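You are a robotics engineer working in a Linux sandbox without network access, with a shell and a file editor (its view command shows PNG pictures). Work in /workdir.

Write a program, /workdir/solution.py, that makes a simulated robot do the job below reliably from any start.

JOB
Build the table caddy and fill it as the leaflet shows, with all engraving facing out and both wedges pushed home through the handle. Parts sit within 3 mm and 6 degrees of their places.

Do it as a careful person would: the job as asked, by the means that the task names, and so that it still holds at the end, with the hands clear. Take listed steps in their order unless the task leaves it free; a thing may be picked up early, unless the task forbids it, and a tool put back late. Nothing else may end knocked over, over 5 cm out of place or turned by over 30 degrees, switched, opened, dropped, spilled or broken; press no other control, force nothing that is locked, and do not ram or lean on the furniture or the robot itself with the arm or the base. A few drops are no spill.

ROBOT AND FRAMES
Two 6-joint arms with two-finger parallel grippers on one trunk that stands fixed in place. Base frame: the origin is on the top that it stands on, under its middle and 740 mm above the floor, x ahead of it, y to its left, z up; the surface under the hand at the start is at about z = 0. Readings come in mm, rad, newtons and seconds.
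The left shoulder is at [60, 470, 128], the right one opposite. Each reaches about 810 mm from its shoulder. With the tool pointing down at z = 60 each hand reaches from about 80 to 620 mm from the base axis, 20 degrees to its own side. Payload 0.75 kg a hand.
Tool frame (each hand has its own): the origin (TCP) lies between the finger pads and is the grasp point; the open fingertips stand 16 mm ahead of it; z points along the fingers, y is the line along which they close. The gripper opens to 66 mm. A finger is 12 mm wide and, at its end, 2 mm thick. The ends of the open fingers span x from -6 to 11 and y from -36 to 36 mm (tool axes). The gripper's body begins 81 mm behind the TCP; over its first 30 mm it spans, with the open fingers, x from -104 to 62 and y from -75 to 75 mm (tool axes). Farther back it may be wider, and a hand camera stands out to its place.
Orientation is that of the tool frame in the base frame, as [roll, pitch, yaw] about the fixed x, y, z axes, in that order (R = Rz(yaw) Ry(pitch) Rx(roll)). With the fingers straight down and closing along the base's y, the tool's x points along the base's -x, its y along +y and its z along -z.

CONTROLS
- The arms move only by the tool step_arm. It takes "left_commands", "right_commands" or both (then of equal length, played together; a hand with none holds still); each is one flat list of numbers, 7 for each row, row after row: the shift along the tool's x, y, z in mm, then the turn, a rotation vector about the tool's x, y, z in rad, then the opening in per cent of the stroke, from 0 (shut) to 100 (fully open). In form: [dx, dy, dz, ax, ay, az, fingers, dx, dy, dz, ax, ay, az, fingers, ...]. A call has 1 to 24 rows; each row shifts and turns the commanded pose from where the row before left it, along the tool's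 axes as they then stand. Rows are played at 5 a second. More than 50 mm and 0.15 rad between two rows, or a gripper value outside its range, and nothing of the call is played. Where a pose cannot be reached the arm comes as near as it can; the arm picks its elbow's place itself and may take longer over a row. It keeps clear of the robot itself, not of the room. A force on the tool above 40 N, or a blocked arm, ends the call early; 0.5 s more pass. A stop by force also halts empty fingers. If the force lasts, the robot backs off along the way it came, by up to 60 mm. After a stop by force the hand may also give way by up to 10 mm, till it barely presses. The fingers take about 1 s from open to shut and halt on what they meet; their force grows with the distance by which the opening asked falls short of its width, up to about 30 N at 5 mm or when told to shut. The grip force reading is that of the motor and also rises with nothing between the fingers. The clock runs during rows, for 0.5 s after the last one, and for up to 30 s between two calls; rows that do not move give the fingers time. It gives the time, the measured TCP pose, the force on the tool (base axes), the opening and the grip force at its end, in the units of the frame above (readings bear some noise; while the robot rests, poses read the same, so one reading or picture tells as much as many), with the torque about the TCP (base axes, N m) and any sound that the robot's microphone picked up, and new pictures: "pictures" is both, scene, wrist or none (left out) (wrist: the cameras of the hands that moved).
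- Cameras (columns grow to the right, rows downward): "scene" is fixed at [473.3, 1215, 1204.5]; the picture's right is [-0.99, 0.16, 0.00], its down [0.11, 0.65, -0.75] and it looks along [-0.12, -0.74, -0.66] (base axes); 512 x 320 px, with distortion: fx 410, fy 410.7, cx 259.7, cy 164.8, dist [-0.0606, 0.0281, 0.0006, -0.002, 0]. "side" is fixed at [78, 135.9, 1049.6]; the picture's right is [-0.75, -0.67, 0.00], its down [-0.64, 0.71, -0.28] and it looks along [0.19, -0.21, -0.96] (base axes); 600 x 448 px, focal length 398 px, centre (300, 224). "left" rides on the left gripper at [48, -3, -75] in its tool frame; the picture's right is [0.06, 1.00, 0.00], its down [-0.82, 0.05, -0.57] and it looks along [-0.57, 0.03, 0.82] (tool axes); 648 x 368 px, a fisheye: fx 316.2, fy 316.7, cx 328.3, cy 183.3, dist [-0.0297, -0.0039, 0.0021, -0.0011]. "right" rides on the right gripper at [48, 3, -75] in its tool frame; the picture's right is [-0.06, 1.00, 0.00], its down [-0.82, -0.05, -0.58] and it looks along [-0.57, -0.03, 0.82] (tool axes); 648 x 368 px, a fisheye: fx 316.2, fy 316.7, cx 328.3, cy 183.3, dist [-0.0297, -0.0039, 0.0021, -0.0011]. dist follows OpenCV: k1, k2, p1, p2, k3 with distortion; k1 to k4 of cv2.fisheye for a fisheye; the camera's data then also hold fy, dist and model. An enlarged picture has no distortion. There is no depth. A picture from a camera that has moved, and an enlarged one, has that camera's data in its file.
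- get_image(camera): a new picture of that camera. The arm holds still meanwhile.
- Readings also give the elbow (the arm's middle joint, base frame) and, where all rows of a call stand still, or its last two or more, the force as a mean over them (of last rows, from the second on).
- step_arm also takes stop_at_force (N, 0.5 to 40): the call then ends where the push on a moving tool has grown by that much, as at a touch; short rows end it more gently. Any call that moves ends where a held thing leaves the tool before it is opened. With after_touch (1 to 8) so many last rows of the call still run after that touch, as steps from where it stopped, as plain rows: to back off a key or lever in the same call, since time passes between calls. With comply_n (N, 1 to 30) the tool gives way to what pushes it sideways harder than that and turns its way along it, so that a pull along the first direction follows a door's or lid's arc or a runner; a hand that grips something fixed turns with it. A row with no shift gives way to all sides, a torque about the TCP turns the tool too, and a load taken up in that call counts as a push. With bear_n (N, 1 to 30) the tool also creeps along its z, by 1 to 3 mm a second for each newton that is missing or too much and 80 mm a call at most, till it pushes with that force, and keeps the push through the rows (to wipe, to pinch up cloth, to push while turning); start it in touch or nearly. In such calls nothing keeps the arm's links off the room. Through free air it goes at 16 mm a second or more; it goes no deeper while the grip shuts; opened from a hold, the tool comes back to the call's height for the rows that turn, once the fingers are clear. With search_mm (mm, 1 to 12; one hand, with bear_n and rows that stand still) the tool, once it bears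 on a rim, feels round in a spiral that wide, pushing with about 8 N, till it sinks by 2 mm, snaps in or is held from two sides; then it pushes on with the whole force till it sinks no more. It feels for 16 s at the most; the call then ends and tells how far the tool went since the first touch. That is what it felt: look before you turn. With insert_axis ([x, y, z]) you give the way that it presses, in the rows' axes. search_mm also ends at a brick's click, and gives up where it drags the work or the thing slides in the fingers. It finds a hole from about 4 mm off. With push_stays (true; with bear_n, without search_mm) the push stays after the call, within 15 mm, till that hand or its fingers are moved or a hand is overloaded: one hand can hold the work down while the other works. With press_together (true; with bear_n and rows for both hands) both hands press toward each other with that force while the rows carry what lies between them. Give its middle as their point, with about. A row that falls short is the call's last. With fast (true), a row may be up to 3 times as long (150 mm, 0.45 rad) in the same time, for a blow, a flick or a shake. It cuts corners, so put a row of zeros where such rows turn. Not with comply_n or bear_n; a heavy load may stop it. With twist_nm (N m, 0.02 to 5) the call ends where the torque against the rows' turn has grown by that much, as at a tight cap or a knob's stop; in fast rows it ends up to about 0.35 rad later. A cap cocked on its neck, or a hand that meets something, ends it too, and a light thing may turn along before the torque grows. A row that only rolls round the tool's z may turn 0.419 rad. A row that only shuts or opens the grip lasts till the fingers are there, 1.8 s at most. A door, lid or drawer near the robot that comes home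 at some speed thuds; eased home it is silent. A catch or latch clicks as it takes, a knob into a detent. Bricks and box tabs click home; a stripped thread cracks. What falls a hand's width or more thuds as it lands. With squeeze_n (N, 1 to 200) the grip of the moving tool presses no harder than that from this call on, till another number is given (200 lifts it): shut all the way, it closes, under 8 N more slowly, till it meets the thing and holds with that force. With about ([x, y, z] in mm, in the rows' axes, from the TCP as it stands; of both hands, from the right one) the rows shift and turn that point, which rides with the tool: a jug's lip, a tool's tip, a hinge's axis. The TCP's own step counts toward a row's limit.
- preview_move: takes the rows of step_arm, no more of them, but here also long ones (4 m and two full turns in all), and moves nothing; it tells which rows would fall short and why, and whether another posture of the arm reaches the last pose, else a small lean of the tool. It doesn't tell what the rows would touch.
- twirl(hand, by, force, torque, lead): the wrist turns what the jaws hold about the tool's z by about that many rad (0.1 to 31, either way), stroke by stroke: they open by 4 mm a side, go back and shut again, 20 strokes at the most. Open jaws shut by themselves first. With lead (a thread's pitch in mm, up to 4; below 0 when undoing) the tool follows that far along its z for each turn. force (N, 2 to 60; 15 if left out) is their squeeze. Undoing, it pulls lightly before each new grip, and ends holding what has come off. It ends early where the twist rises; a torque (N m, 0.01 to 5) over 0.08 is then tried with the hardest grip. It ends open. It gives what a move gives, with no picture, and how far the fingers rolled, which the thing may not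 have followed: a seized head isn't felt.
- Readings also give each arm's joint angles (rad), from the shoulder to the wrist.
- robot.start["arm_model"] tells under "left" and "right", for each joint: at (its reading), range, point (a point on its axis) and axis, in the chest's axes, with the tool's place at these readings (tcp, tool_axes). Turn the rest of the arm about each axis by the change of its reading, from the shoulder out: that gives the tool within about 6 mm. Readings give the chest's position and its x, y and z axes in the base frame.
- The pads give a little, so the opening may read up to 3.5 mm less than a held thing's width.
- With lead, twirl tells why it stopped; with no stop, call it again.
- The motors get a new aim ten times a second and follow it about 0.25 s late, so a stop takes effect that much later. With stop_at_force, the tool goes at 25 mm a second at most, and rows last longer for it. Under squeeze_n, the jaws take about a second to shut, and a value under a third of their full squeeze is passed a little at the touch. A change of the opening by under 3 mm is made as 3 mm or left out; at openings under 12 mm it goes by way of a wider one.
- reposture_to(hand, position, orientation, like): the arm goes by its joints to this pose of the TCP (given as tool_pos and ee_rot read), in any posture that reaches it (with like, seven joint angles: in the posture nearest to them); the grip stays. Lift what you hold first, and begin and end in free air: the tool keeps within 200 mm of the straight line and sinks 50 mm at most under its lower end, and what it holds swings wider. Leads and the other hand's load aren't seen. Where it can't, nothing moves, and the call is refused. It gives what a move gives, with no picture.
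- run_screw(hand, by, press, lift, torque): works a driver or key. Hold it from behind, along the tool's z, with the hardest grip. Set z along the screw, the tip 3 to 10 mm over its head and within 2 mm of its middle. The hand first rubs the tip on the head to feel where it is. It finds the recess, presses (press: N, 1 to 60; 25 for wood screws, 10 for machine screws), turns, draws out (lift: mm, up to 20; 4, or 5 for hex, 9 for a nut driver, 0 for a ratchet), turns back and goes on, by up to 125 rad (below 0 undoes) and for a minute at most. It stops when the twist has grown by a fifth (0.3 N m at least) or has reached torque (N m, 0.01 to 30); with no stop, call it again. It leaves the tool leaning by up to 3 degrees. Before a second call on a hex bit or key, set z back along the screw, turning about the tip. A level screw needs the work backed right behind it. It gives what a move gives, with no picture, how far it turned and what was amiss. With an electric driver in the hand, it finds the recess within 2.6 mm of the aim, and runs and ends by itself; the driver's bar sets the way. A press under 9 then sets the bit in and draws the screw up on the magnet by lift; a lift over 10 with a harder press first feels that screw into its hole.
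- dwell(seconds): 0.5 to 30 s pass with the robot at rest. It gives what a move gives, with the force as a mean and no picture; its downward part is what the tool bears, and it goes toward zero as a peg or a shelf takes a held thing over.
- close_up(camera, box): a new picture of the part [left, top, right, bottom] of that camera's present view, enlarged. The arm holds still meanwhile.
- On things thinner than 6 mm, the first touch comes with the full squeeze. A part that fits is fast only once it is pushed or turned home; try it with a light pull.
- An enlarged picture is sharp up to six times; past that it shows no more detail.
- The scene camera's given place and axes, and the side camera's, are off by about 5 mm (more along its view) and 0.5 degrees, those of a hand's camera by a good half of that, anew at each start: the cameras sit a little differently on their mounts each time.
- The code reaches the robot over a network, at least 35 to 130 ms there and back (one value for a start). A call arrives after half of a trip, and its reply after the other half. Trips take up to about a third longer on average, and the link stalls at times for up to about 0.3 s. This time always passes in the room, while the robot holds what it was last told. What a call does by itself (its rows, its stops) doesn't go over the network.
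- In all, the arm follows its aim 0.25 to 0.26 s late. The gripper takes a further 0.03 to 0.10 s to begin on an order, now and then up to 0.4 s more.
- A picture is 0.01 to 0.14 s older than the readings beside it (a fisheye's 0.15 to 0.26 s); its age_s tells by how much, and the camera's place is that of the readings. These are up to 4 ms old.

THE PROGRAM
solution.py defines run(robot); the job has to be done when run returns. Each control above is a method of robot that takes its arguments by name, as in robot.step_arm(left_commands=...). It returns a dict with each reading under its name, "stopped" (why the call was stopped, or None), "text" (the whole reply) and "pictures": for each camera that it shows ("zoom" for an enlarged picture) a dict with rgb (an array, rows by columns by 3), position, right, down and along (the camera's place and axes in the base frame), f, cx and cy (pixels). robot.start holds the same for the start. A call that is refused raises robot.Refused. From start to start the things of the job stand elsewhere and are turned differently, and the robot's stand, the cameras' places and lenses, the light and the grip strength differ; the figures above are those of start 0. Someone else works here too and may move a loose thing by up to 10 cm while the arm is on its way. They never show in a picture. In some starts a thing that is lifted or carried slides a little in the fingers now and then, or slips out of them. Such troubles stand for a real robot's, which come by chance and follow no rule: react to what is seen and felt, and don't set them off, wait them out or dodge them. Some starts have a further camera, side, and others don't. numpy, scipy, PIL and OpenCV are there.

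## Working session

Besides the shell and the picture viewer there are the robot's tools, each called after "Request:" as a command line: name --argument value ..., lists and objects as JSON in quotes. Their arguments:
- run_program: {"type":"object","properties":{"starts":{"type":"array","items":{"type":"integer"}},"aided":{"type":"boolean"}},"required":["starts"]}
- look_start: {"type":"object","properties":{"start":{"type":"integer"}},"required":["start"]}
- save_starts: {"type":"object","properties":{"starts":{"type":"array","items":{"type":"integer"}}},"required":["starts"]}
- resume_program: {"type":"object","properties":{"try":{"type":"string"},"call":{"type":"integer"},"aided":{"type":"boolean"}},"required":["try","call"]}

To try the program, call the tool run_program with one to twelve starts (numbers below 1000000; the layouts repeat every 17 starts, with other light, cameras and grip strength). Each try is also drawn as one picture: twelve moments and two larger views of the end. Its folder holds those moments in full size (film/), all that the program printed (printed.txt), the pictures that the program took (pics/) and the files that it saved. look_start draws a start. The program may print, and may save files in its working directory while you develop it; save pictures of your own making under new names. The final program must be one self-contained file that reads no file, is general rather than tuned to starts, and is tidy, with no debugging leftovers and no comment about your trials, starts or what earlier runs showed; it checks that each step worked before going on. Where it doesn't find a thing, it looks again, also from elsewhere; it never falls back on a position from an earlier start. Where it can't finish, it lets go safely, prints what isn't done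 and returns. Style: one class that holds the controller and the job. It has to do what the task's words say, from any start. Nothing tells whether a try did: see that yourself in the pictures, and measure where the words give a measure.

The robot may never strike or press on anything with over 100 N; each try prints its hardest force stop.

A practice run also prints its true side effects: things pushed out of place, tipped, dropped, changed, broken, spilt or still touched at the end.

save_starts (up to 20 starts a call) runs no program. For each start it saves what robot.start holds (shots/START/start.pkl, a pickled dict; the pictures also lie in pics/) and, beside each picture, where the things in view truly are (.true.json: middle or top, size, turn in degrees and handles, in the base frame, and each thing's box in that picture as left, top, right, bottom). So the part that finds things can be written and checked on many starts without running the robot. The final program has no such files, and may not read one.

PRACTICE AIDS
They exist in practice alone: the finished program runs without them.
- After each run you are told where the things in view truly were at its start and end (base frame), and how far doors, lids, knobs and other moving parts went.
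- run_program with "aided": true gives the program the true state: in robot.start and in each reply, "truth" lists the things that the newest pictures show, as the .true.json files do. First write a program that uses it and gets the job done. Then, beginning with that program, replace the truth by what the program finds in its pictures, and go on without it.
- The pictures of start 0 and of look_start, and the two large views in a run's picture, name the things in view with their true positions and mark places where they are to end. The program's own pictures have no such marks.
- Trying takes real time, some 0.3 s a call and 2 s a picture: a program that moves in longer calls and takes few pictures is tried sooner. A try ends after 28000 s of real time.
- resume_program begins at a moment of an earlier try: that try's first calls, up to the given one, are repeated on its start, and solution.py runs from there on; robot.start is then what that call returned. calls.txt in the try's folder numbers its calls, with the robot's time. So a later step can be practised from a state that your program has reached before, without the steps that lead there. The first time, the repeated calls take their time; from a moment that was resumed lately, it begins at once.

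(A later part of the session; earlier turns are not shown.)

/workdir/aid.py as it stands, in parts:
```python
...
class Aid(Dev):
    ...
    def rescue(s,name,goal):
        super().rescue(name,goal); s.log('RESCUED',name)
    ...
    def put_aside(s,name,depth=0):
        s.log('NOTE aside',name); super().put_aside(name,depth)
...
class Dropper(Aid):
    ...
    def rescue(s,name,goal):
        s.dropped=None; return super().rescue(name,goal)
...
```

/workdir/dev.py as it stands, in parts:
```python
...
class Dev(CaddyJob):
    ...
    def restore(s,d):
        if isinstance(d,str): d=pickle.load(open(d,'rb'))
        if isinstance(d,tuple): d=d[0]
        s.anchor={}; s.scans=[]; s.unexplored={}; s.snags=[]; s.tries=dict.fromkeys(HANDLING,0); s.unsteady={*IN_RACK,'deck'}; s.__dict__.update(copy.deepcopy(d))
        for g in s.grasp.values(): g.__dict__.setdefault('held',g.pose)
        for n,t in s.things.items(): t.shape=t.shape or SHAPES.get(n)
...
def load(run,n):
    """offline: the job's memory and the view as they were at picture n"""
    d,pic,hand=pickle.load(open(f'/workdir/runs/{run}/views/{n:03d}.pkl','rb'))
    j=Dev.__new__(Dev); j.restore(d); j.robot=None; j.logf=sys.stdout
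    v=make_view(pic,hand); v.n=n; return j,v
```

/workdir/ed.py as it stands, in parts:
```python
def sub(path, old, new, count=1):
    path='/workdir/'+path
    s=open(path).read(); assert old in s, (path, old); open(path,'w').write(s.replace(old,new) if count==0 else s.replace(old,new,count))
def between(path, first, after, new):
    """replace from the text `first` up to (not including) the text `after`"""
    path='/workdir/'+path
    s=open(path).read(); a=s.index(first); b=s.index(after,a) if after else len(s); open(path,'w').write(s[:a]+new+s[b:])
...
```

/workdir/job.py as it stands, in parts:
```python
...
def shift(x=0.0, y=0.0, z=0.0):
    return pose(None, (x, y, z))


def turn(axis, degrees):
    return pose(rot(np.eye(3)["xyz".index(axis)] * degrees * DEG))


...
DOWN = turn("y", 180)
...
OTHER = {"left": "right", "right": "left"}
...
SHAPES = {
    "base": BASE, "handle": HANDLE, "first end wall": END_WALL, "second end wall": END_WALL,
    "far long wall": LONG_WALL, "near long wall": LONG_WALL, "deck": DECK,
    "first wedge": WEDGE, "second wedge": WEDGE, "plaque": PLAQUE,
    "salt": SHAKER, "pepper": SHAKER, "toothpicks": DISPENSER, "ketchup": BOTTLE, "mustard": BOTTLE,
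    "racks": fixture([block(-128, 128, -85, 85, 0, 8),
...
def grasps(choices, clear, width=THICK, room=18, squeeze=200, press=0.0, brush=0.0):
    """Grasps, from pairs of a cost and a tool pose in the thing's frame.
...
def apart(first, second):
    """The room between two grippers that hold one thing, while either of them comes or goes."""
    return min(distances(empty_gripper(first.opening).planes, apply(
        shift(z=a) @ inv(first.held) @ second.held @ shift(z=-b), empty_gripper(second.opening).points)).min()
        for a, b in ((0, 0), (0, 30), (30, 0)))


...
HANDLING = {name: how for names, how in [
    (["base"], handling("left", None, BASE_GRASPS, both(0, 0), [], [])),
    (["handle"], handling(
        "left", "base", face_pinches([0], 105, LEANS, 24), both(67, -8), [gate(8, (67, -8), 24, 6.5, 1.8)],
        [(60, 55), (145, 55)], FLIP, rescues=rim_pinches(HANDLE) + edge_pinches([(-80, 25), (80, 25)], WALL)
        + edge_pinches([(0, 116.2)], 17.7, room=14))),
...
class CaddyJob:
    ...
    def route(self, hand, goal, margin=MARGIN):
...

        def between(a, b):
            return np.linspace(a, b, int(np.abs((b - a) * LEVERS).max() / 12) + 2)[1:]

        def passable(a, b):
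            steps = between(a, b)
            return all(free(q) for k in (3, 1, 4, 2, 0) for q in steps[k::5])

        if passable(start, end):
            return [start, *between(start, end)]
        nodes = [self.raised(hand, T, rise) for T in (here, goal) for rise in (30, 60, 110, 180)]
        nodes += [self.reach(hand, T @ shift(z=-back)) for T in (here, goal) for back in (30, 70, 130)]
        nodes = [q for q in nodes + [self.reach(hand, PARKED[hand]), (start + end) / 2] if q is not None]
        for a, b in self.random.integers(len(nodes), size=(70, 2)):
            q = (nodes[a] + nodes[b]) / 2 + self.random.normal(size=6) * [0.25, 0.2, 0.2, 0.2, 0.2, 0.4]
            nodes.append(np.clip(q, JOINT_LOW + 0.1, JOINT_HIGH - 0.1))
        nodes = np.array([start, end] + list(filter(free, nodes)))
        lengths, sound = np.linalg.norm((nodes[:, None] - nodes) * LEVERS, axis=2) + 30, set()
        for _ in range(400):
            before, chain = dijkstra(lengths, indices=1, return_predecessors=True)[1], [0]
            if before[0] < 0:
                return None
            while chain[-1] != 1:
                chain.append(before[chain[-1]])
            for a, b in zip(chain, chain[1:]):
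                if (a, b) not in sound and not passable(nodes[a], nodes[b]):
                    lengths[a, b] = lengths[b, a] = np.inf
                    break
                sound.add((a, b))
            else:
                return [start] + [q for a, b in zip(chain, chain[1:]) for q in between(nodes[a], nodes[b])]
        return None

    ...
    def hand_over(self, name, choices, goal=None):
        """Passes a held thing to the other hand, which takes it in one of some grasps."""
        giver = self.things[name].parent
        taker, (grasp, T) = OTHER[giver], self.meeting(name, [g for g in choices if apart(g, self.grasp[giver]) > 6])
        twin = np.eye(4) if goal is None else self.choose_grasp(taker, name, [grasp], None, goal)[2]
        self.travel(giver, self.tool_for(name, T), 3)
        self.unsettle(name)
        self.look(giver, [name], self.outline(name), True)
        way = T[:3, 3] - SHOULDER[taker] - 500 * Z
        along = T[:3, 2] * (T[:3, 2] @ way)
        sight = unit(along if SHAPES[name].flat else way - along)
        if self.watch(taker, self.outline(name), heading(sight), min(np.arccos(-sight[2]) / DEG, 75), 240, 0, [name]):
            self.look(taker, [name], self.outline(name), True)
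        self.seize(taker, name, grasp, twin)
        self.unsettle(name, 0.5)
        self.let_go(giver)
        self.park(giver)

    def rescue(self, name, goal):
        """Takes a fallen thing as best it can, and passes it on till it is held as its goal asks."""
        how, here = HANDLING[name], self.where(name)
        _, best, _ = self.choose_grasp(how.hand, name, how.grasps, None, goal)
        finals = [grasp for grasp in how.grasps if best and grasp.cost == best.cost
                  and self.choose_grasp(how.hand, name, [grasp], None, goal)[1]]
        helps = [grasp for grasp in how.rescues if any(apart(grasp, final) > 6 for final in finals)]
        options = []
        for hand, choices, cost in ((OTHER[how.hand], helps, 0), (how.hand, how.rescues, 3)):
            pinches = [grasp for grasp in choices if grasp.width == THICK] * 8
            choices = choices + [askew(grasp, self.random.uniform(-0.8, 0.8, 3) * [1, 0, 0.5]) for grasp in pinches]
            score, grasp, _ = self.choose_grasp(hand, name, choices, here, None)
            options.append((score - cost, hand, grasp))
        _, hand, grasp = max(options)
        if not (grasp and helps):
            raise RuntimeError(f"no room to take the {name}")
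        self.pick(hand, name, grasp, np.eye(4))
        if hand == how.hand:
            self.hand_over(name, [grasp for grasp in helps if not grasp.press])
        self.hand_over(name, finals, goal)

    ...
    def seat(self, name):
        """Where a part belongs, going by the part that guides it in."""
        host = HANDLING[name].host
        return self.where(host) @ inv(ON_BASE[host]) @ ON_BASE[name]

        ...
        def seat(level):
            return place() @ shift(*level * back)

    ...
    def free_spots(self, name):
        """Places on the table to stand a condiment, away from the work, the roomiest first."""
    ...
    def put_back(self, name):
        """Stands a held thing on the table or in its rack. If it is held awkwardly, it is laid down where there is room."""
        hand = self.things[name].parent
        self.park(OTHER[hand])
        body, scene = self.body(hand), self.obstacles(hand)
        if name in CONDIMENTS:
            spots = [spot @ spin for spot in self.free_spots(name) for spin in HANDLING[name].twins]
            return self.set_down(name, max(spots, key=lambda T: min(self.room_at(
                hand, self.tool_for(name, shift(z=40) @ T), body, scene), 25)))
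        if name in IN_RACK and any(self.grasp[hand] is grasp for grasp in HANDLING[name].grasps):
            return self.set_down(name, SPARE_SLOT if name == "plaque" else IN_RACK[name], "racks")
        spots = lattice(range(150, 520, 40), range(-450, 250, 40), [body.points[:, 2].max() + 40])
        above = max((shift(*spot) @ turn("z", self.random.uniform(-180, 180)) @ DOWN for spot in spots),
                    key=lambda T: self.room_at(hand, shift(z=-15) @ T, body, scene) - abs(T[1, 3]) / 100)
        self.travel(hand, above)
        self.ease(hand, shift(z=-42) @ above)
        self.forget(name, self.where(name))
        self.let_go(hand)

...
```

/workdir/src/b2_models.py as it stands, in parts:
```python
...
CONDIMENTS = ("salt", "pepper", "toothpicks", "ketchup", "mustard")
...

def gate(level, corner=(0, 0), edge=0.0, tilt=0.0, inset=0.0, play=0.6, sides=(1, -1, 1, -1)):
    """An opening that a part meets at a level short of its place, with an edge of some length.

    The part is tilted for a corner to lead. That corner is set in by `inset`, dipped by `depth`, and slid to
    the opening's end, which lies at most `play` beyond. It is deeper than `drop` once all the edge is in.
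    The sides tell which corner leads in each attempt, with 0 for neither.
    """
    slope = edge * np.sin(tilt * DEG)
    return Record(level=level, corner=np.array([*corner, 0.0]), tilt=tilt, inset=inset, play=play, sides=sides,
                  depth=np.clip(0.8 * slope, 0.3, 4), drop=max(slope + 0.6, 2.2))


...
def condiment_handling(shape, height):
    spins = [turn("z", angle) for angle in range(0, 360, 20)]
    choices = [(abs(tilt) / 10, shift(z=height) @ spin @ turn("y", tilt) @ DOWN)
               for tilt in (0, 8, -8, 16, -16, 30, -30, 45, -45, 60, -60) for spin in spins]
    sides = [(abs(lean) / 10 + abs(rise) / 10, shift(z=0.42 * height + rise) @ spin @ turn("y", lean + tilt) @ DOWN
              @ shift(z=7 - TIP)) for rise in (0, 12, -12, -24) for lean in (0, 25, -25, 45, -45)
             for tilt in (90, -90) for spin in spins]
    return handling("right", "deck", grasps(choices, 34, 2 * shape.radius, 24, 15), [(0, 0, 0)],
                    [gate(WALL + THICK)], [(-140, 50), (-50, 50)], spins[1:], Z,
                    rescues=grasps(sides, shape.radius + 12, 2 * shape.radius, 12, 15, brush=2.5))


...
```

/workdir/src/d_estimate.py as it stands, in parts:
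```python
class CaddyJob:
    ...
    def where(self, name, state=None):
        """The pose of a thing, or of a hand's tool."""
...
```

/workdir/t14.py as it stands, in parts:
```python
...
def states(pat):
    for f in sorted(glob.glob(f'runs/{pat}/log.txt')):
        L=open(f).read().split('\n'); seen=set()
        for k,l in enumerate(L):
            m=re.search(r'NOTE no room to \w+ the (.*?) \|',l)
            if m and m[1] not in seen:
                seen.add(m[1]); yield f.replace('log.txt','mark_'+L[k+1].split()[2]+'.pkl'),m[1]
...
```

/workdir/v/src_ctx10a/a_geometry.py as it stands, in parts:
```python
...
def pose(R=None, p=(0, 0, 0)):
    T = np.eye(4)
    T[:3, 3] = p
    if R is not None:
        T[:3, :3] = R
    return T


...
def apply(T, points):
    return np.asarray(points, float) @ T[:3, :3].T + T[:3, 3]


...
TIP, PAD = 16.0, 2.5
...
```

```bash
cd /workdir && cat t14.py aid.py dev_all.py dev_drop.py dev_res.py ed.py build.py
```

```text
# offline: rescue planning in saved states with "no room"
from aid import *
import glob,re
class T(Aid):
    def pick(s,hand,name,grasp,twin):
        s.put(name,inv(grasp.held),np.zeros(6),hand); s.grasp[hand]=grasp; s.reply[hand+'_opening']=grasp.width
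    def travel(s,*a,**k): pass
    def look(s,*a,**k): return {}
    def watch(s,*a,**k): return False
    def seize(s,hand,name,grasp,twin): s.pick(hand,name,grasp,twin)
    def let_go(s,h): s.reply[h+'_opening']=66
    def park(s,h): pass
def states(pat):
    for f in sorted(glob.glob(f'runs/{pat}/log.txt')):
        L=open(f).read().split('\n'); seen=set()
        for k,l in enumerate(L):
            m=re.search(r'NOTE no room to \w+ the (.*?) \|',l)
            if m and m[1] not in seen:
                seen.add(m[1]); yield f.replace('log.txt','mark_'+L[k+1].split()[2]+'.pkl'),m[1]
if __name__=='__main__':
  for f,name in states(sys.argv[1]):
    if len(sys.argv)>2 and sys.argv[2] not in name: continue
    j=T.__new__(T); j.restore(f); j.robot=None; j.logf=sys.stdout
    print('==',f,name,apply(j.where(name),SHAPES[name].middle).round(),j.where(name)[:3,2])
    try: j.rescue(name,j.free_spots(name)[0] if name in CONDIMENTS else j.seat(name))
    except RuntimeError as e: print('ERR',e)
from dev import *
class Aid(Dev):
    NAMES={'ketchup bottle':'ketchup','mustard bottle':'mustard','salt shaker':'salt','pepper shaker':'pepper','toothpick dispenser':'toothpicks'}
    def search(s,name,wrong):
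        t=time.process_time(); r=super().search(name,wrong); s.log('SEARCH',name,round(r[0],2),apply(r[1],SHAPES[name].middle).round(),round(heading(r[1][:3,0])),'up' if r[1][2,2]>.5 else 'lying',len(s.scans),f'{time.process_time()-t:.1f}s'); return r
    def confirm(s,name,T,hand=None):
        ok=super().confirm(name,T,hand); T=s.where(name); s.log('CONFIRM',name,bool(ok),apply(T,SHAPES[name].middle).round(1),round(heading(T[:3,0]),1),'tilt',round(np.degrees(np.arccos(np.clip(T[2,2],-1,1))),1)); return ok
    def scan(s,*a,**k):
        n=len(s.scans); super().scan(*a,**k)
        if len(s.scans)>n: s.scans[-1].n=s.n; s.log('scan',s.n,a)
    def truth(s,*names):
        for t in s.robot.last.get('truth',[]):
            if any(n in t['name'] for n in names): s.log('   truth',t['name'],t['centre'],t['yaw'],t['tilt'])
    def run_in(s,hand,goal,back):
        super().run_in(hand,goal,back)
        T=s.where(hand); s.log('   run',hand,'err',T[:3,3]-goal[:3,3],np.degrees(rotvec(T[:3,:3]@goal[:3,:3].T)),'q',np.degrees(arm_joints(hand,T)-arm_joints(hand,goal)),'F',s.reply[hand+'_wrist_force'])
    def miss(s,*a):
        m=super().miss(*a); s.log('      miss',round(m,2)); return m
    def rel(s,name,place=None):
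        s.log(name,'vs place',deg(gap(ON_BASE[name] if place is None else place,s.relative(name,'base'))).round(1))
    def enter(s,name,seat,gate,side,aside,look):
        ok=super().enter(name,seat,gate,side,aside,look); s.log('ENTER',name,gate.level,gate.tilt*side,ok,s.offset(name,seat(gate.level)).ravel().round(1),'F',s.reply[s.things[name].parent+'_wrist_force']); return ok
    def sink(s,name,seat,level,look):
        ok=super().sink(name,seat,level,look); s.log('SINK',name,level,ok,s.offset(name,seat(level)).ravel().round(1),'F',s.reply[s.things[name].parent+'_wrist_force'],'base',xyz(s.where('base'))[[0,1,5]].round()); return ok
    def choose_grasp(s,hand,name,choices,here,goal,ignore=()):
        t=time.process_time(); r=super().choose_grasp(hand,name,choices,here,goal,ignore)
        if r[1] is None: s.log('GRASP none',hand,name,len(choices),f'{time.process_time()-t:.1f}s'); return r
        ends=[T@r[1].pose for T in (here,None if goal is None else goal@inv(r[2])) if T is not None]
        s.log('GRASP',hand,name,round(r[0],1),'w',r[1].width,'at',apply(r[1].pose,[PAD,0,TIP]).round(),'skew',np.degrees(gap(r[1].held,r[1].pose)[3:]).round(),'q',*[np.degrees(arm_joints(hand,A)).round() for A in ends],'z',*[A[:3,2] for A in ends],f'{time.process_time()-t:.1f}s')
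        return r
    def seize(s,hand,name,*a):
        super().seize(hand,name,*a); s.log('SEIZED',hand,name,'opening',s.reply[hand+'_opening'])
    def meeting(s,name,choices):
        t=time.process_time(); g,T=super().meeting(name,choices); s.log('MEET',name,len(choices),apply(g.pose,[PAD,0,TIP]).round(),xyz(T).round(),f'{time.process_time()-t:.1f}s'); return g,T
    def search_fallen(s,name,last,wrong):
        t=time.process_time(); r=super().search_fallen(name,last,wrong); s.log('FALLEN',name,round(r[0],2),apply(r[1],SHAPES[name].middle).round(),'n',r[1][:3,2],'x',r[1][:3,0],len(s.scans),f'{time.process_time()-t:.1f}s')
        pickle.dump((s.memory(),name,last,wrong,[c.n for c in s.scans]),open(f'fallen_{s.n:03d}.pkl','wb')); return r
    def rescue(s,name,goal):
        super().rescue(name,goal); s.log('RESCUED',name)
    def watch(s,hand,points,*a,**k):
        ok=super().watch(hand,points,*a,**k); d=points.mean(0)-s.where(hand+' camera')[:3,3]
        s.log('watch',hand,[round(float(x)) for x in a[:4]],ok,'got',round(heading(d)),round(np.degrees(np.arccos(-unit(d)[2]))),round(np.linalg.norm(d))); return ok
    def realign(s,hand):
        a=s.read[hand]; super().realign(hand); s.log('realign',hand,round(span(a,s.read[hand]),1),hand in s.adrift)
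    def face(s,view,name):
        ink=super().face(view,name); s.log('INK',name,view.n,round(ink,3))
    def check(s,name,swing):
        ok=super().check(name,swing); s.log('CHECK',name,swing,ok,apply(s.where(name),SHAPES[name].middle).round(1),'n',s.where(name)[:3,2]); return ok
    def at_home(s,name):
        ok=super().at_home(name); s.rel(name); s.log('HOME' if ok else 'NOTE not home',name); return ok
    def pick(s,hand,name,*a):
        super().pick(hand,name,*a); s.mark('held_'+name.replace(' ','_'))
    def install(s,name):
        super().install(name); s.mark(name.replace(' ','_'))
    def survey(s):
        super().survey(); s.calib(); s.mark('surveyed')
    def put_aside(s,name,depth=0):
        s.log('NOTE aside',name); super().put_aside(name,depth)
    def slide_base(s):
        ok=super().slide_base(); s.log('BASE',ok,xyz(s.where('base'))[[0,1,5]].round())
        if ok: s.mark('based')
        return ok
    def recover(s):
        if sys.exc_info()[0]: s.log('NOTE',sys.exc_info()[1],'|',' '.join(f.name for f in traceback.extract_tb(sys.exc_info()[2])[1:])); s.mark(f'trouble{s.robot.calls}')
        super().recover()
    def guarded(s,f):
        try: f()
        except Exception: s.log(traceback.format_exc())
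        s.log('cpu',round(time.process_time()))

class Dropper(Aid):
    """practice: lets each listed thing fall once while it is carried"""
    TRUE={'first':'','second':'','end wall':'end wall','long wall':'engraved','handle':'handle','deck':'deck','wedge':'wedge','plaque':'plaque','salt':'salt','pepper':'pepper','toothpicks':'toothpick','ketchup':'ketchup','mustard':'mustard'}
    def arm_drops(s,names,seed):
        s.drops=set(names); s.dice=np.random.default_rng(seed); s.cut=None
    def set_in(s,name,entered=False):
        if name in getattr(s,'drops',()):
            s.drops.discard(name); s.cut=(name,min(s.dice.uniform(0.25,1.4),1.0))
        super().set_in(name,entered)
    def play(s,hand,aims,rest=0,**o):
        if getattr(s,'cut',None) and s.carried(hand) and len(aims)>2:
            (name,f),s.cut=s.cut,None; k=max(int(f*len(aims)),2)
            super().play(hand,aims[:k-1],0 if f<1 else 3)
            s.opening[hand]=min(s.grasp[hand].width+9,66)
            try: super().play(hand,aims[k-1:k+1],2)
            except RuntimeError: pass
            s.opening[hand]=0; s.reply[hand+'_opening']=0
            s.dropped=name; s.log('NOTE DROP',name,round(f,2),xyz(s.where(name)).round())
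            raise RuntimeError('dropped')
        super().play(hand,aims,rest,**o)
    def snap(s,hand,points=None):
        v=super().snap(hand,points)
        if getattr(s,'dropped',None) and points is None:
            key=[w for k,w in s.TRUE.items() if w and k in s.dropped]
            s.truth(*key)
        return v
    def rescue(s,name,goal):
        s.dropped=None; return super().rescue(name,goal)
    def install(s,name):
        try: super().install(name)
        except RuntimeError as e:
            if name not in (*WEDGES,*CONDIMENTS,'plaque'): raise
            s.log('NOTE FAILED',name,e)
def find_mark(robot,pattern):
    import glob
    for f in sorted(glob.glob('/workdir/runs/'+pattern)):
        d=pickle.load(open(f,'rb'))
        if abs(d['reply']['time']-robot.start['time'])<0.3 and np.allclose(d['reply']['left_tool_pos'],robot.start['left_tool_pos'],atol=2): return f
def go_on(j,names):
    try:
        for name in names:
            if name==WEDGES[0] and span(j.relative('plaque','racks'),SPARE_SLOT)>30: j.rack_plaque()
            j.install(name)
    except RuntimeError as e: j.log('NOTE FAILED',e); print('failed',e)
    j.recover(); j.park('left'); j.park('right')
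import sys
sys.path.insert(0,'/workdir')
from aid import *
def run(robot):
    j=Aid(robot)
    j.guarded(j.do_job)
import sys
sys.path.insert(0,'/workdir')
from aid import *
def run(robot):
    j=Dropper(robot)
    j.arm_drops(ORDER,int(abs(robot.start['left_tool_pos'][0])*10))
    j.guarded(j.do_job)
import sys
sys.path.insert(0,'/workdir')
from aid import *
def run(robot):
    j=Dropper(robot,find_mark(robot,'041*/mark_deck.pkl'))
    j.arm_drops(ORDER,int(robot.start['time']))
    j.guarded(lambda: go_on(j,ORDER[6:]))
def sub(path, old, new, count=1):
    path='/workdir/'+path
    s=open(path).read(); assert old in s, (path, old); open(path,'w').write(s.replace(old,new) if count==0 else s.replace(old,new,count))
def between(path, first, after, new):
    """replace from the text `first` up to (not including) the text `after`"""
    path='/workdir/'+path
    s=open(path).read(); a=s.index(first); b=s.index(after,a) if after else len(s); open(path,'w').write(s[:a]+new+s[b:])
A,B,M,C,D,E,F='src/a_geometry.py src/b_shapes.py src/b2_models.py src/c_pictures.py src/d_estimate.py src/e_motion.py src/f_handling.py'.split()
G,H='src/g_finding.py','src/h_job.py'
import glob,sys
src=''.join(open(f).read() for f in sorted(glob.glob('/workdir/src/*.py'),key=lambda f:(f.split('/')[-1][0],f.split('/')[-1][1]!='_',f)))
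open('/workdir/job.py','w').write(src)
if len(sys.argv)>1: open('/workdir/solution.py','w').write(src)
```

```bash
cd /workdir && cat > t15.py <<'EOF'
from t14 import *
class U(T):
    def meeting(s,name,choices):
        g=s.grasp[s.things[name].parent]
        print('meeting',name,'giver',s.things[name].parent,'at',apply(g.pose,[PAD,0,TIP]).round(),'z',g.pose[:3,2].round(2),'n',len(choices))
        for c in choices[:6]: print('    ',apply(c.pose,[PAD,0,TIP]).round(),c.pose[:3,2].round(2),c.cost)
        return super().meeting(name,choices)
for f,name in states(sys.argv[1]):
    if name not in CONDIMENTS: continue
    j=U.__new__(U); j.restore(f); j.robot=None; j.logf=sys.stdout
    print('==',f,name,apply(j.where(name),SHAPES[name].middle).round(),j.where(name)[:3,2])
    try: j.rescue(name,j.free_spots(name)[0])
    except RuntimeError as e: print('ERR',e)
EOF
python3 t15.py '043*' | grep -v "^.*GRASP" | cut -c1-200; grep -n "def empty_gripper" -B22 -A10 src/b_shapes.py src/a_geometry.py | head -80
```

```text
== runs/043_start34/mark_trouble700.pkl salt [311. 125.  17.] [-0.93  0.38 -0.  ]
meeting salt giver left at [ 6.  2. 25.] z [0.85 0.31 0.42] n 18
     [ 0.  0. 66.] [ 0.  0. -1.] 0.0
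     [ 0.  0. 66.] [ 0.  0. -1.] 0.0
     [ 0.  0. 66.] [ 0.  0. -1.] 0.0
     [ 0.  0. 66.] [ 0.  0. -1.] 0.0
     [ 0.  0. 66.] [ 0.  0. -1.] 0.0
     [-0.  0. 66.] [-0.  0. -1.] 0.0
[1319] MEET salt 18 [ 0. -0. 66.] [ 365.   43.  288.   -5.   40. -126.] 1.0s
[1319] RESCUED salt
== runs/043_start34/mark_trouble836.pkl pepper [ 636. -306.   17.] [0.99 0.1  0.  ]
meeting pepper giver right at [ 7. -0. 22.] z [ 1. -0. -0.] n 0
ERR the hands can't pass the pepper
== runs/043_start34/mark_trouble1229.pkl mustard [307. -70.  21.] [-1.    0.02  0.  ]
meeting mustard giver right at [ 6. -0. 30.] z [ 0.91 -0.    0.42] n 0
ERR the hands can't pass the mustard
src/a_geometry.py-217-
src/a_geometry.py-218-def joint_twists(frames):
src/a_geometry.py-219-    """The tool's twist about the base's origin for a turn of each joint."""
src/a_geometry.py-220-    axes = np.array([T[:3, k] for T, k in zip(frames, (2, 1, 1, 2, 1, 2))])
src/a_geometry.py-221-    return np.vstack([np.cross([T[:3, 3] for T in frames[:6]], axes).T, axes.T])
src/a_geometry.py-222-
src/a_geometry.py-223-
src/a_geometry.py-224-def joint_loads(frames, twists):
src/a_geometry.py-225-    """The moment of the arm's weight about each joint, in kg m."""
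src/a_geometry.py-226-    masses = np.array([apply(frames[1], ELBOW / 2), apply(frames[2], (0, 0, FOREARM / 2)),
src/a_geometry.py-227-                       apply(frames[6], (-10, 0, -110))])
src/a_geometry.py-228-    rise = twists[2] + masses[:, 1:2] * twists[3] - masses[:, 0:1] * twists[4]
src/a_geometry.py-229-    carried = np.array([[1, 1, 0, 0, 0, 0], [1, 1, 1, 0, 0, 0], [1, 1, 1, 1, 1, 1]])
src/a_geometry.py-230-    return -0.8 * (rise * carried).sum(0) / 1000
src/a_geometry.py-231-
src/a_geometry.py-232-
src/a_geometry.py-233-def gripper(tool, opening):
src/a_geometry.py-234-    """The (pose, solids) pairs of a gripper, the fingers first."""
src/a_geometry.py-235-    return [(tool @ np.diag([1.0, side, 1, 1]) @ shift(y=opening / 2), [FINGER]) for side in (1, -1)] + [(tool, PALM)]
src/a_geometry.py-236-
src/a_geometry.py-237-
src/a_geometry.py-238-@functools.lru_cache
src/a_geometry.py:239:def empty_gripper(opening):
src/a_geometry.py-240-    return gather(gripper(np.eye(4), opening))
src/a_geometry.py-241-
src/a_geometry.py-242-
src/a_geometry.py-243-def links(hand, q):
src/a_geometry.py-244-    frames = arm_frames(hand, q)
src/a_geometry.py-245-    return [(frames[1], UPPER_ARM), (frames[2], LOWER_ARM)]
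src/a_geometry.py-246-
src/a_geometry.py-247-
```

```bash
cd /workdir && grep -n "^FINGER\|^PALM\|^TIP\|^PAD\|^STROKE" -A2 src/a_geometry.py | head -30; cat > t16.py <<'EOF'
from job import *
import time
for name,h in (('pepper',82),('mustard',93)):
    sh=SHAPES[name]; how=HANDLING[name]
    def side(z,spin,tilt,lean=0): return grasps([(0,shift(z=z)@turn('z',spin)@turn('y',lean+tilt)@DOWN@shift(z=7-TIP))],30,2*sh.radius,12)[0]
    print(name)
    for z in range(10,70,6):
        print(z,'vs top',[round(max(apart(side(z,0,t,l),g) for g in how.grasps[:18]),1) for t in (90,-90) for l in (0,25,-25)])
    t0=time.time();n=0
    for d in range(12,48,4):
        r=[max(apart(side(30+d,0,90),side(30,s,t,l)) for s in range(0,360,20)) for t in (90,-90) for l in (0,25,-25)]; n+=108
        print('d',d,np.round(r,1))
    print((time.time()-t0)/n)
EOF
python3 t16.py; python3 - <<'EOF'
import json,glob
for f in ['shots/13/pics/000_scene.true.json']:
    import os
    print(os.listdir('/workdir/shots/13'),os.listdir('/workdir/shots/13/pics'))
    d=json.load(open('/workdir/'+f))
    for t in (d if isinstance(d,list) else d.get('things',d)): 
        if any(k in t['name'] for k in ('bottle','shaker','tooth','deck','base')): print({k:t[k] for k in t if k in('name','centre','yaw','tilt','size')})
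EOF
```

```text
184:STROKE = 66.0
185:TIP, PAD = 16.0, 2.5
186-
187:FINGER = solid([*corners(-3.5, 8.5, 0, 2, TIP, TIP), *corners(-26, 32, 5, 29, -40, -58)], 4.0)
188:PALM = [block(-22, 27, -75, 75, -96, -76), block(-20, 25, -48, 48, -76, -56),
189-        block(-108, -55, -27, 27, -137, -86), block(42, 64, -13, 13, -98, -76),
190-        block(-60, 27, -35, 35, -205, -96, step=20)]
pepper
10 vs top [np.float32(41.1), np.float32(47.5), np.float32(20.2), np.float32(41.5), np.float32(-2.4), np.float32(47.4)]
16 vs top [np.float32(35.5), np.float32(41.5), np.float32(20.4), np.float32(36.0), np.float32(-7.8), np.float32(41.4)]
22 vs top [np.float32(30.0), np.float32(36.5), np.float32(16.9), np.float32(30.4), np.float32(-7.5), np.float32(36.5)]
28 vs top [np.float32(24.5), np.float32(30.8), np.float32(12.9), np.float32(24.8), np.float32(-6.8), np.float32(31.3)]
34 vs top [np.float32(18.9), np.float32(24.8), np.float32(8.8), np.float32(19.3), np.float32(-9.4), np.float32(25.3)]
40 vs top [np.float32(13.4), np.float32(18.8), np.float32(4.8), np.float32(13.7), np.float32(-8.2), np.float32(19.3)]
46 vs top [np.float32(10.9), np.float32(16.2), np.float32(0.8), np.float32(11.2), np.float32(-6.8), np.float32(16.8)]
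52 vs top [np.float32(8.4), np.float32(13.8), np.float32(-3.3), np.float32(9.0), np.float32(-5.3), np.float32(14.1)]
58 vs top [np.float32(5.9), np.float32(11.9), np.float32(-4.1), np.float32(6.2), np.float32(-5.7), np.float32(12.1)]
64 vs top [np.float32(3.7), np.float32(9.9), np.float32(-5.1), np.float32(3.9), np.float32(-5.1), np.float32(10.1)]
d 12 [-2.7 -1.7 -2.7 -2.7 -2.7 -1.7]
d 16 [-1.6 -1.3 -1.9 -1.5 -1.9 -1.3]
d 20 [ 2.   1.2 -1.3  2.2 -1.4  1.2]
d 24 [ 5.6  4.9 -0.4  5.9 -0.3  4.9]
d 28 [9.3 8.6 2.  9.6 2.2 8.6]
d 32 [12.9 12.3  4.3 13.3  4.7 12.3]
d 36 [16.6 16.   6.4 17.1  6.9 16. ]
d 40 [20.2 19.7  8.4 20.8  9.  19.7]
d 44 [23.9 23.4 10.5 24.5 11.1 23.4]
0.0004540593535811813
mustard
10 vs top [np.float32(51.2), np.float32(58.5), np.float32(23.7), np.float32(51.8), np.float32(7.6), np.float32(58.4)]
16 vs top [np.float32(45.7), np.float32(52.5), np.float32(23.5), np.float32(46.2), np.float32(2.2), np.float32(52.4)]
22 vs top [np.float32(40.2), np.float32(46.5), np.float32(23.2), np.float32(40.6), np.float32(-3.3), np.float32(46.4)]
28 vs top [np.float32(34.6), np.float32(41.9), np.float32(20.3), np.float32(35.1), np.float32(-8.3), np.float32(42.2)]
34 vs top [np.float32(29.1), np.float32(36.0), np.float32(16.2), np.float32(29.5), np.float32(-7.4), np.float32(36.5)]
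40 vs top [np.float32(23.6), np.float32(30.0), np.float32(12.2), np.float32(23.9), np.float32(-6.3), np.float32(30.5)]
46 vs top [np.float32(18.0), np.float32(24.0), np.float32(8.2), np.float32(18.4), np.float32(-9.0), np.float32(24.5)]
52 vs top [np.float32(14.5), np.float32(21.1), np.float32(4.1), np.float32(15.4), np.float32(-8.1), np.float32(21.3)]
58 vs top [np.float32(12.2), np.float32(18.7), np.float32(0.1), np.float32(12.5), np.float32(-6.3), np.float32(19.3)]
64 vs top [np.float32(10.1), np.float32(16.4), np.float32(-3.9), np.float32(10.4), np.float32(-5.7), np.float32(16.7)]
d 12 [-2.9 -1.7 -2.7 -2.9 -2.7 -1.7]
d 16 [-1.6 -1.3 -1.9 -1.5 -1.9 -1.3]
d 20 [ 2.   1.2 -1.3  2.2 -1.4  1.2]
d 24 [ 5.6  4.9 -0.4  5.9 -0.3  4.9]
d 28 [9.3 8.6 2.  9.6 2.2 8.6]
d 32 [12.9 12.3  4.3 13.3  4.7 12.3]
d 36 [16.6 16.   6.4 17.1  6.9 16. ]
d 40 [20.2 19.7  8.4 20.8  9.  19.7]
d 44 [23.9 23.4 10.5 24.5 11.1 23.4]
0.00043608524181224683
['start.pkl', 'pics'] ['000_scene.png', '000_left.json', '000_left.png', '000_side.true.json', '000_scene.json', '000_scene.true.json', '000_right.true.json', '000_right.png', '000_left.true.json', '000_side.json', '000_right.json', '000_side.png']
{'name': 'caddy base', 'centre': [256.0, -44.0, 5.0], 'size': [212.0, 132.0, 10.0], 'yaw': 106.0, 'tilt': 0}
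{'name': 'ketchup bottle', 'centre': [459.0, -411.0, 73.0], 'size': [42.0, 42.0, 146.0], 'yaw': 154.0, 'tilt': 0}
{'name': 'mustard bottle', 'centre': [417.0, -564.0, 21.0], 'size': [42.0, 42.0, 146.0], 'yaw': 146.0, 'tilt': 90}
{'name': 'salt shaker', 'centre': [415.0, -329.0, 44.0], 'size': [34.0, 34.0, 88.0], 'yaw': -177.0, 'tilt': 0}
{'name': 'pepper shaker', 'centre': [459.0, -570.0, 44.0], 'size': [34.0, 34.0, 88.0], 'yaw': -15.0, 'tilt': 0}
{'name': 'toothpick dispenser', 'centre': [116.0, -261.0, 44.0], 'size': [27.0, 27.0, 87.0], 'yaw': -95.0, 'tilt': 0}
{'name': 'caddy deck', 'centre': [315.0, -290.0, 23.0], 'size': [212.0, 132.0, 6.0], 'yaw': -90.0, 'tilt': 0}
```

```bash
cd /workdir && python3 - <<'EOF'
from ed import *
sub(M,"for rise in (0, 12, -12, -24) for lean in (0, 25, -25, 45, -45)","for rise in (0, 14, -14, 28, -26) for lean in (0, 25, -25, 45, -45)")
between(F,"        helps = [grasp for grasp in how.rescues if any(","        for hand, choices, cost in ((OTHER",'''        helps = passable(how.rescues, finals)
        middles, options = [grasp for grasp in helps if not grasp.press], []
''')
sub(F,"(how.hand, how.rescues, 3)):","(how.hand, passable(how.rescues, middles), 3)):")
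sub(F,"self.hand_over(name, [grasp for grasp in helps if not grasp.press])","self.hand_over(name, middles)")
sub(F,"self.meeting(name, [g for g in choices if apart(g, self.grasp[giver]) > 6])","self.meeting(name, passable(choices, [self.grasp[giver]]))")
sub(F,"if not (grasp and helps):","if not grasp:")
sub(M,"def gate(level,",'''def passable(choices, others):
    """The grasps that leave room for a second hand in one of some other grasps."""
    others = others[::len(others) // 60 + 1]
    return [grasp for grasp in choices if any(apart(grasp, other) > 6 for other in others)]


def gate(level,''')
sub(E,"def passable(a, b):","def joined(a, b):")
sub(E,"if passable(start, end):","if joined(start, end):")
sub(E,"not passable(nodes[a], nodes[b])","not joined(nodes[a], nodes[b])")
EOF
python3 build.py; time python3 t15.py '043*' | grep -v "^.*GRASP" | grep -v "^   " | cut -c1-200
```

```text
== runs/043_start34/mark_trouble700.pkl salt [311. 125.  17.] [-0.93  0.38 -0.  ]
meeting salt giver left at [7. 2. 8.] z [ 0.94  0.34 -0.  ] n 18
[1319] MEET salt 18 [ 0. -0. 66.] [ 365.   43.  288.   -5.   40. -126.] 0.9s
[1319] RESCUED salt
== runs/043_start34/mark_trouble836.pkl pepper [ 636. -306.   17.] [0.99 0.1  0.  ]
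meeting pepper giver right at [ 7. -0. 20.] z [ 1. -0. -0.] n 6
[1600] MEET pepper 6 [-7.  0. 48.] [210.   9. 279.  34. -10. 140.] 0.8s
meeting pepper giver left at [-7.  0. 48.] z [-1.  0.  0.] n 4
[1600] MEET pepper 4 [-0. -0. 66.] [233.  85. 302. -30. -31. 132.] 0.9s
[1600] RESCUED pepper
== runs/043_start34/mark_trouble1229.pkl mustard [307. -70.  21.] [-1.    0.02  0.  ]
meeting mustard giver right at [ 6. -0. 28.] z [ 0.91 -0.    0.42] n 24
[2353] MEET mustard 24 [-5.  4. 67.] [352.  -9. 272. -26.  17. 104.] 0.8s
meeting mustard giver left at [-5.  4. 67.] z [-0.77  0.64  0.  ] n 4
[2353] MEET mustard 4 [-0. -0. 77.] [233. 136. 177.  -5. -39. 107.] 0.9s
[2353] RESCUED mustard
real	0m49.385s
user	0m55.205s
sys	0m0.128s
```

```bash
cd /workdir && python3 - <<'EOF'
from ed import *
between(M,"    others = others[::len(others) // 60 + 1]","\n\ndef gate(",'''    places = np.reshape([other.held[:3, 3] for other in others], (-1, 3))
    return [grasp for grasp in choices if any(apart(grasp, others[k]) > 6 for k in np.argsort(
        -np.linalg.norm(places - grasp.held[:3, 3], axis=1))[:20])]
''')
sub(H,'''                if name in CONDIMENTS:
                    return self.put_aside(name)
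                self.rescue(name, self.seat(name))
''','''                if name in CONDIMENTS:
                    self.put_aside(name)
                    return False
                self.rescue(name, self.seat(name))
''')
EOF
python3 build.py; time python3 t14.py '04[234]*' | grep "==\|ERR\|RESCUED\|MEET\|Error" | cut -c1-170
```

```text
== runs/042_start44/mark_trouble253.pkl first end wall [230. 136.  34.] [-0.79 -0.1   0.61]
[548] MEET first end wall 60 [-43.  39.   0.] [291.  66. 259.  24.  43. 106.] 1.1s
[548] MEET first end wall 2 [20. 30.  0.] [387. -89. 281.  87.  41.  73.] 1.1s
[548] RESCUED first end wall
== runs/042_start45/mark_trouble542.pkl near long wall [382. 281.  22.] [-0.05  0.04 -1.  ]
[1177] MEET near long wall 68 [-16.  16.   0.] [ 334.   38.  309. -110.  -33.   95.] 1.2s
[1177] MEET near long wall 2 [ 0. 38.  0.] [373.  42. 333.  -4.  43.  -1.] 1.6s
[1177] RESCUED near long wall
== runs/042_start46/mark_trouble139.pkl handle [519. 107.  53.] [ 0.72  0.04 -0.69]
[303] MEET handle 2 [  0. 105.   0.] [ 319. -115.  236.   60.   47.  101.] 1.2s
[303] RESCUED handle
== runs/042_start49/mark_trouble386.pkl second end wall [226. 186.  -3.] [-0.18 -0.11 -0.98]
ERR no room to take the second end wall
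== runs/043_start34/mark_trouble700.pkl salt [311. 125.  17.] [-0.93  0.38 -0.  ]
[1319] MEET salt 18 [ 0. -0. 66.] [ 365.   43.  288.   -5.   40. -126.] 0.9s
[1319] RESCUED salt
== runs/043_start34/mark_trouble836.pkl pepper [ 636. -306.   17.] [0.99 0.1  0.  ]
[1600] MEET pepper 6 [-7.  0. 48.] [210.   9. 279.  34. -10. 140.] 0.8s
[1600] MEET pepper 4 [-0. -0. 66.] [233.  85. 302. -30. -31. 132.] 1.0s
[1600] RESCUED pepper
== runs/043_start34/mark_trouble1229.pkl mustard [307. -70.  21.] [-1.    0.02  0.  ]
[2353] MEET mustard 24 [-5.  4. 67.] [352.  -9. 272. -26.  17. 104.] 0.8s
[2353] MEET mustard 4 [-0. -0. 77.] [233. 136. 177.  -5. -39. 107.] 0.7s
[2353] RESCUED mustard
== runs/044_start43/mark_trouble693.pkl second wedge [397.  72.  -0.] [-0.05 -0.22  0.97]
ERR no room to take the second wedge
== runs/044_start43/mark_trouble1450.pkl pepper [29. 62. 17.] [-0.8  0.6  0. ]
ERR no room to take the pepper
== runs/044_start43/mark_trouble1988.pkl ketchup [ 263. -277.   21.] [-0.36 -0.93  0.  ]
[4137] MEET ketchup 38 [-7. -2. 53.] [254. -29. 250.   6.  -3. 128.] 0.8s
[4137] MEET ketchup 14 [ 0.  0. 77.] [301.  16. 183.  16. -35.  47.] 0.9s
[4137] RESCUED ketchup
real	0m50.583s
user	1m9.731s
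sys	0m0.123s
```

```bash
cd /workdir && cp dev_all.py solution.py && cp -r src v/src_ctx11a
```

```text
(no output)
```

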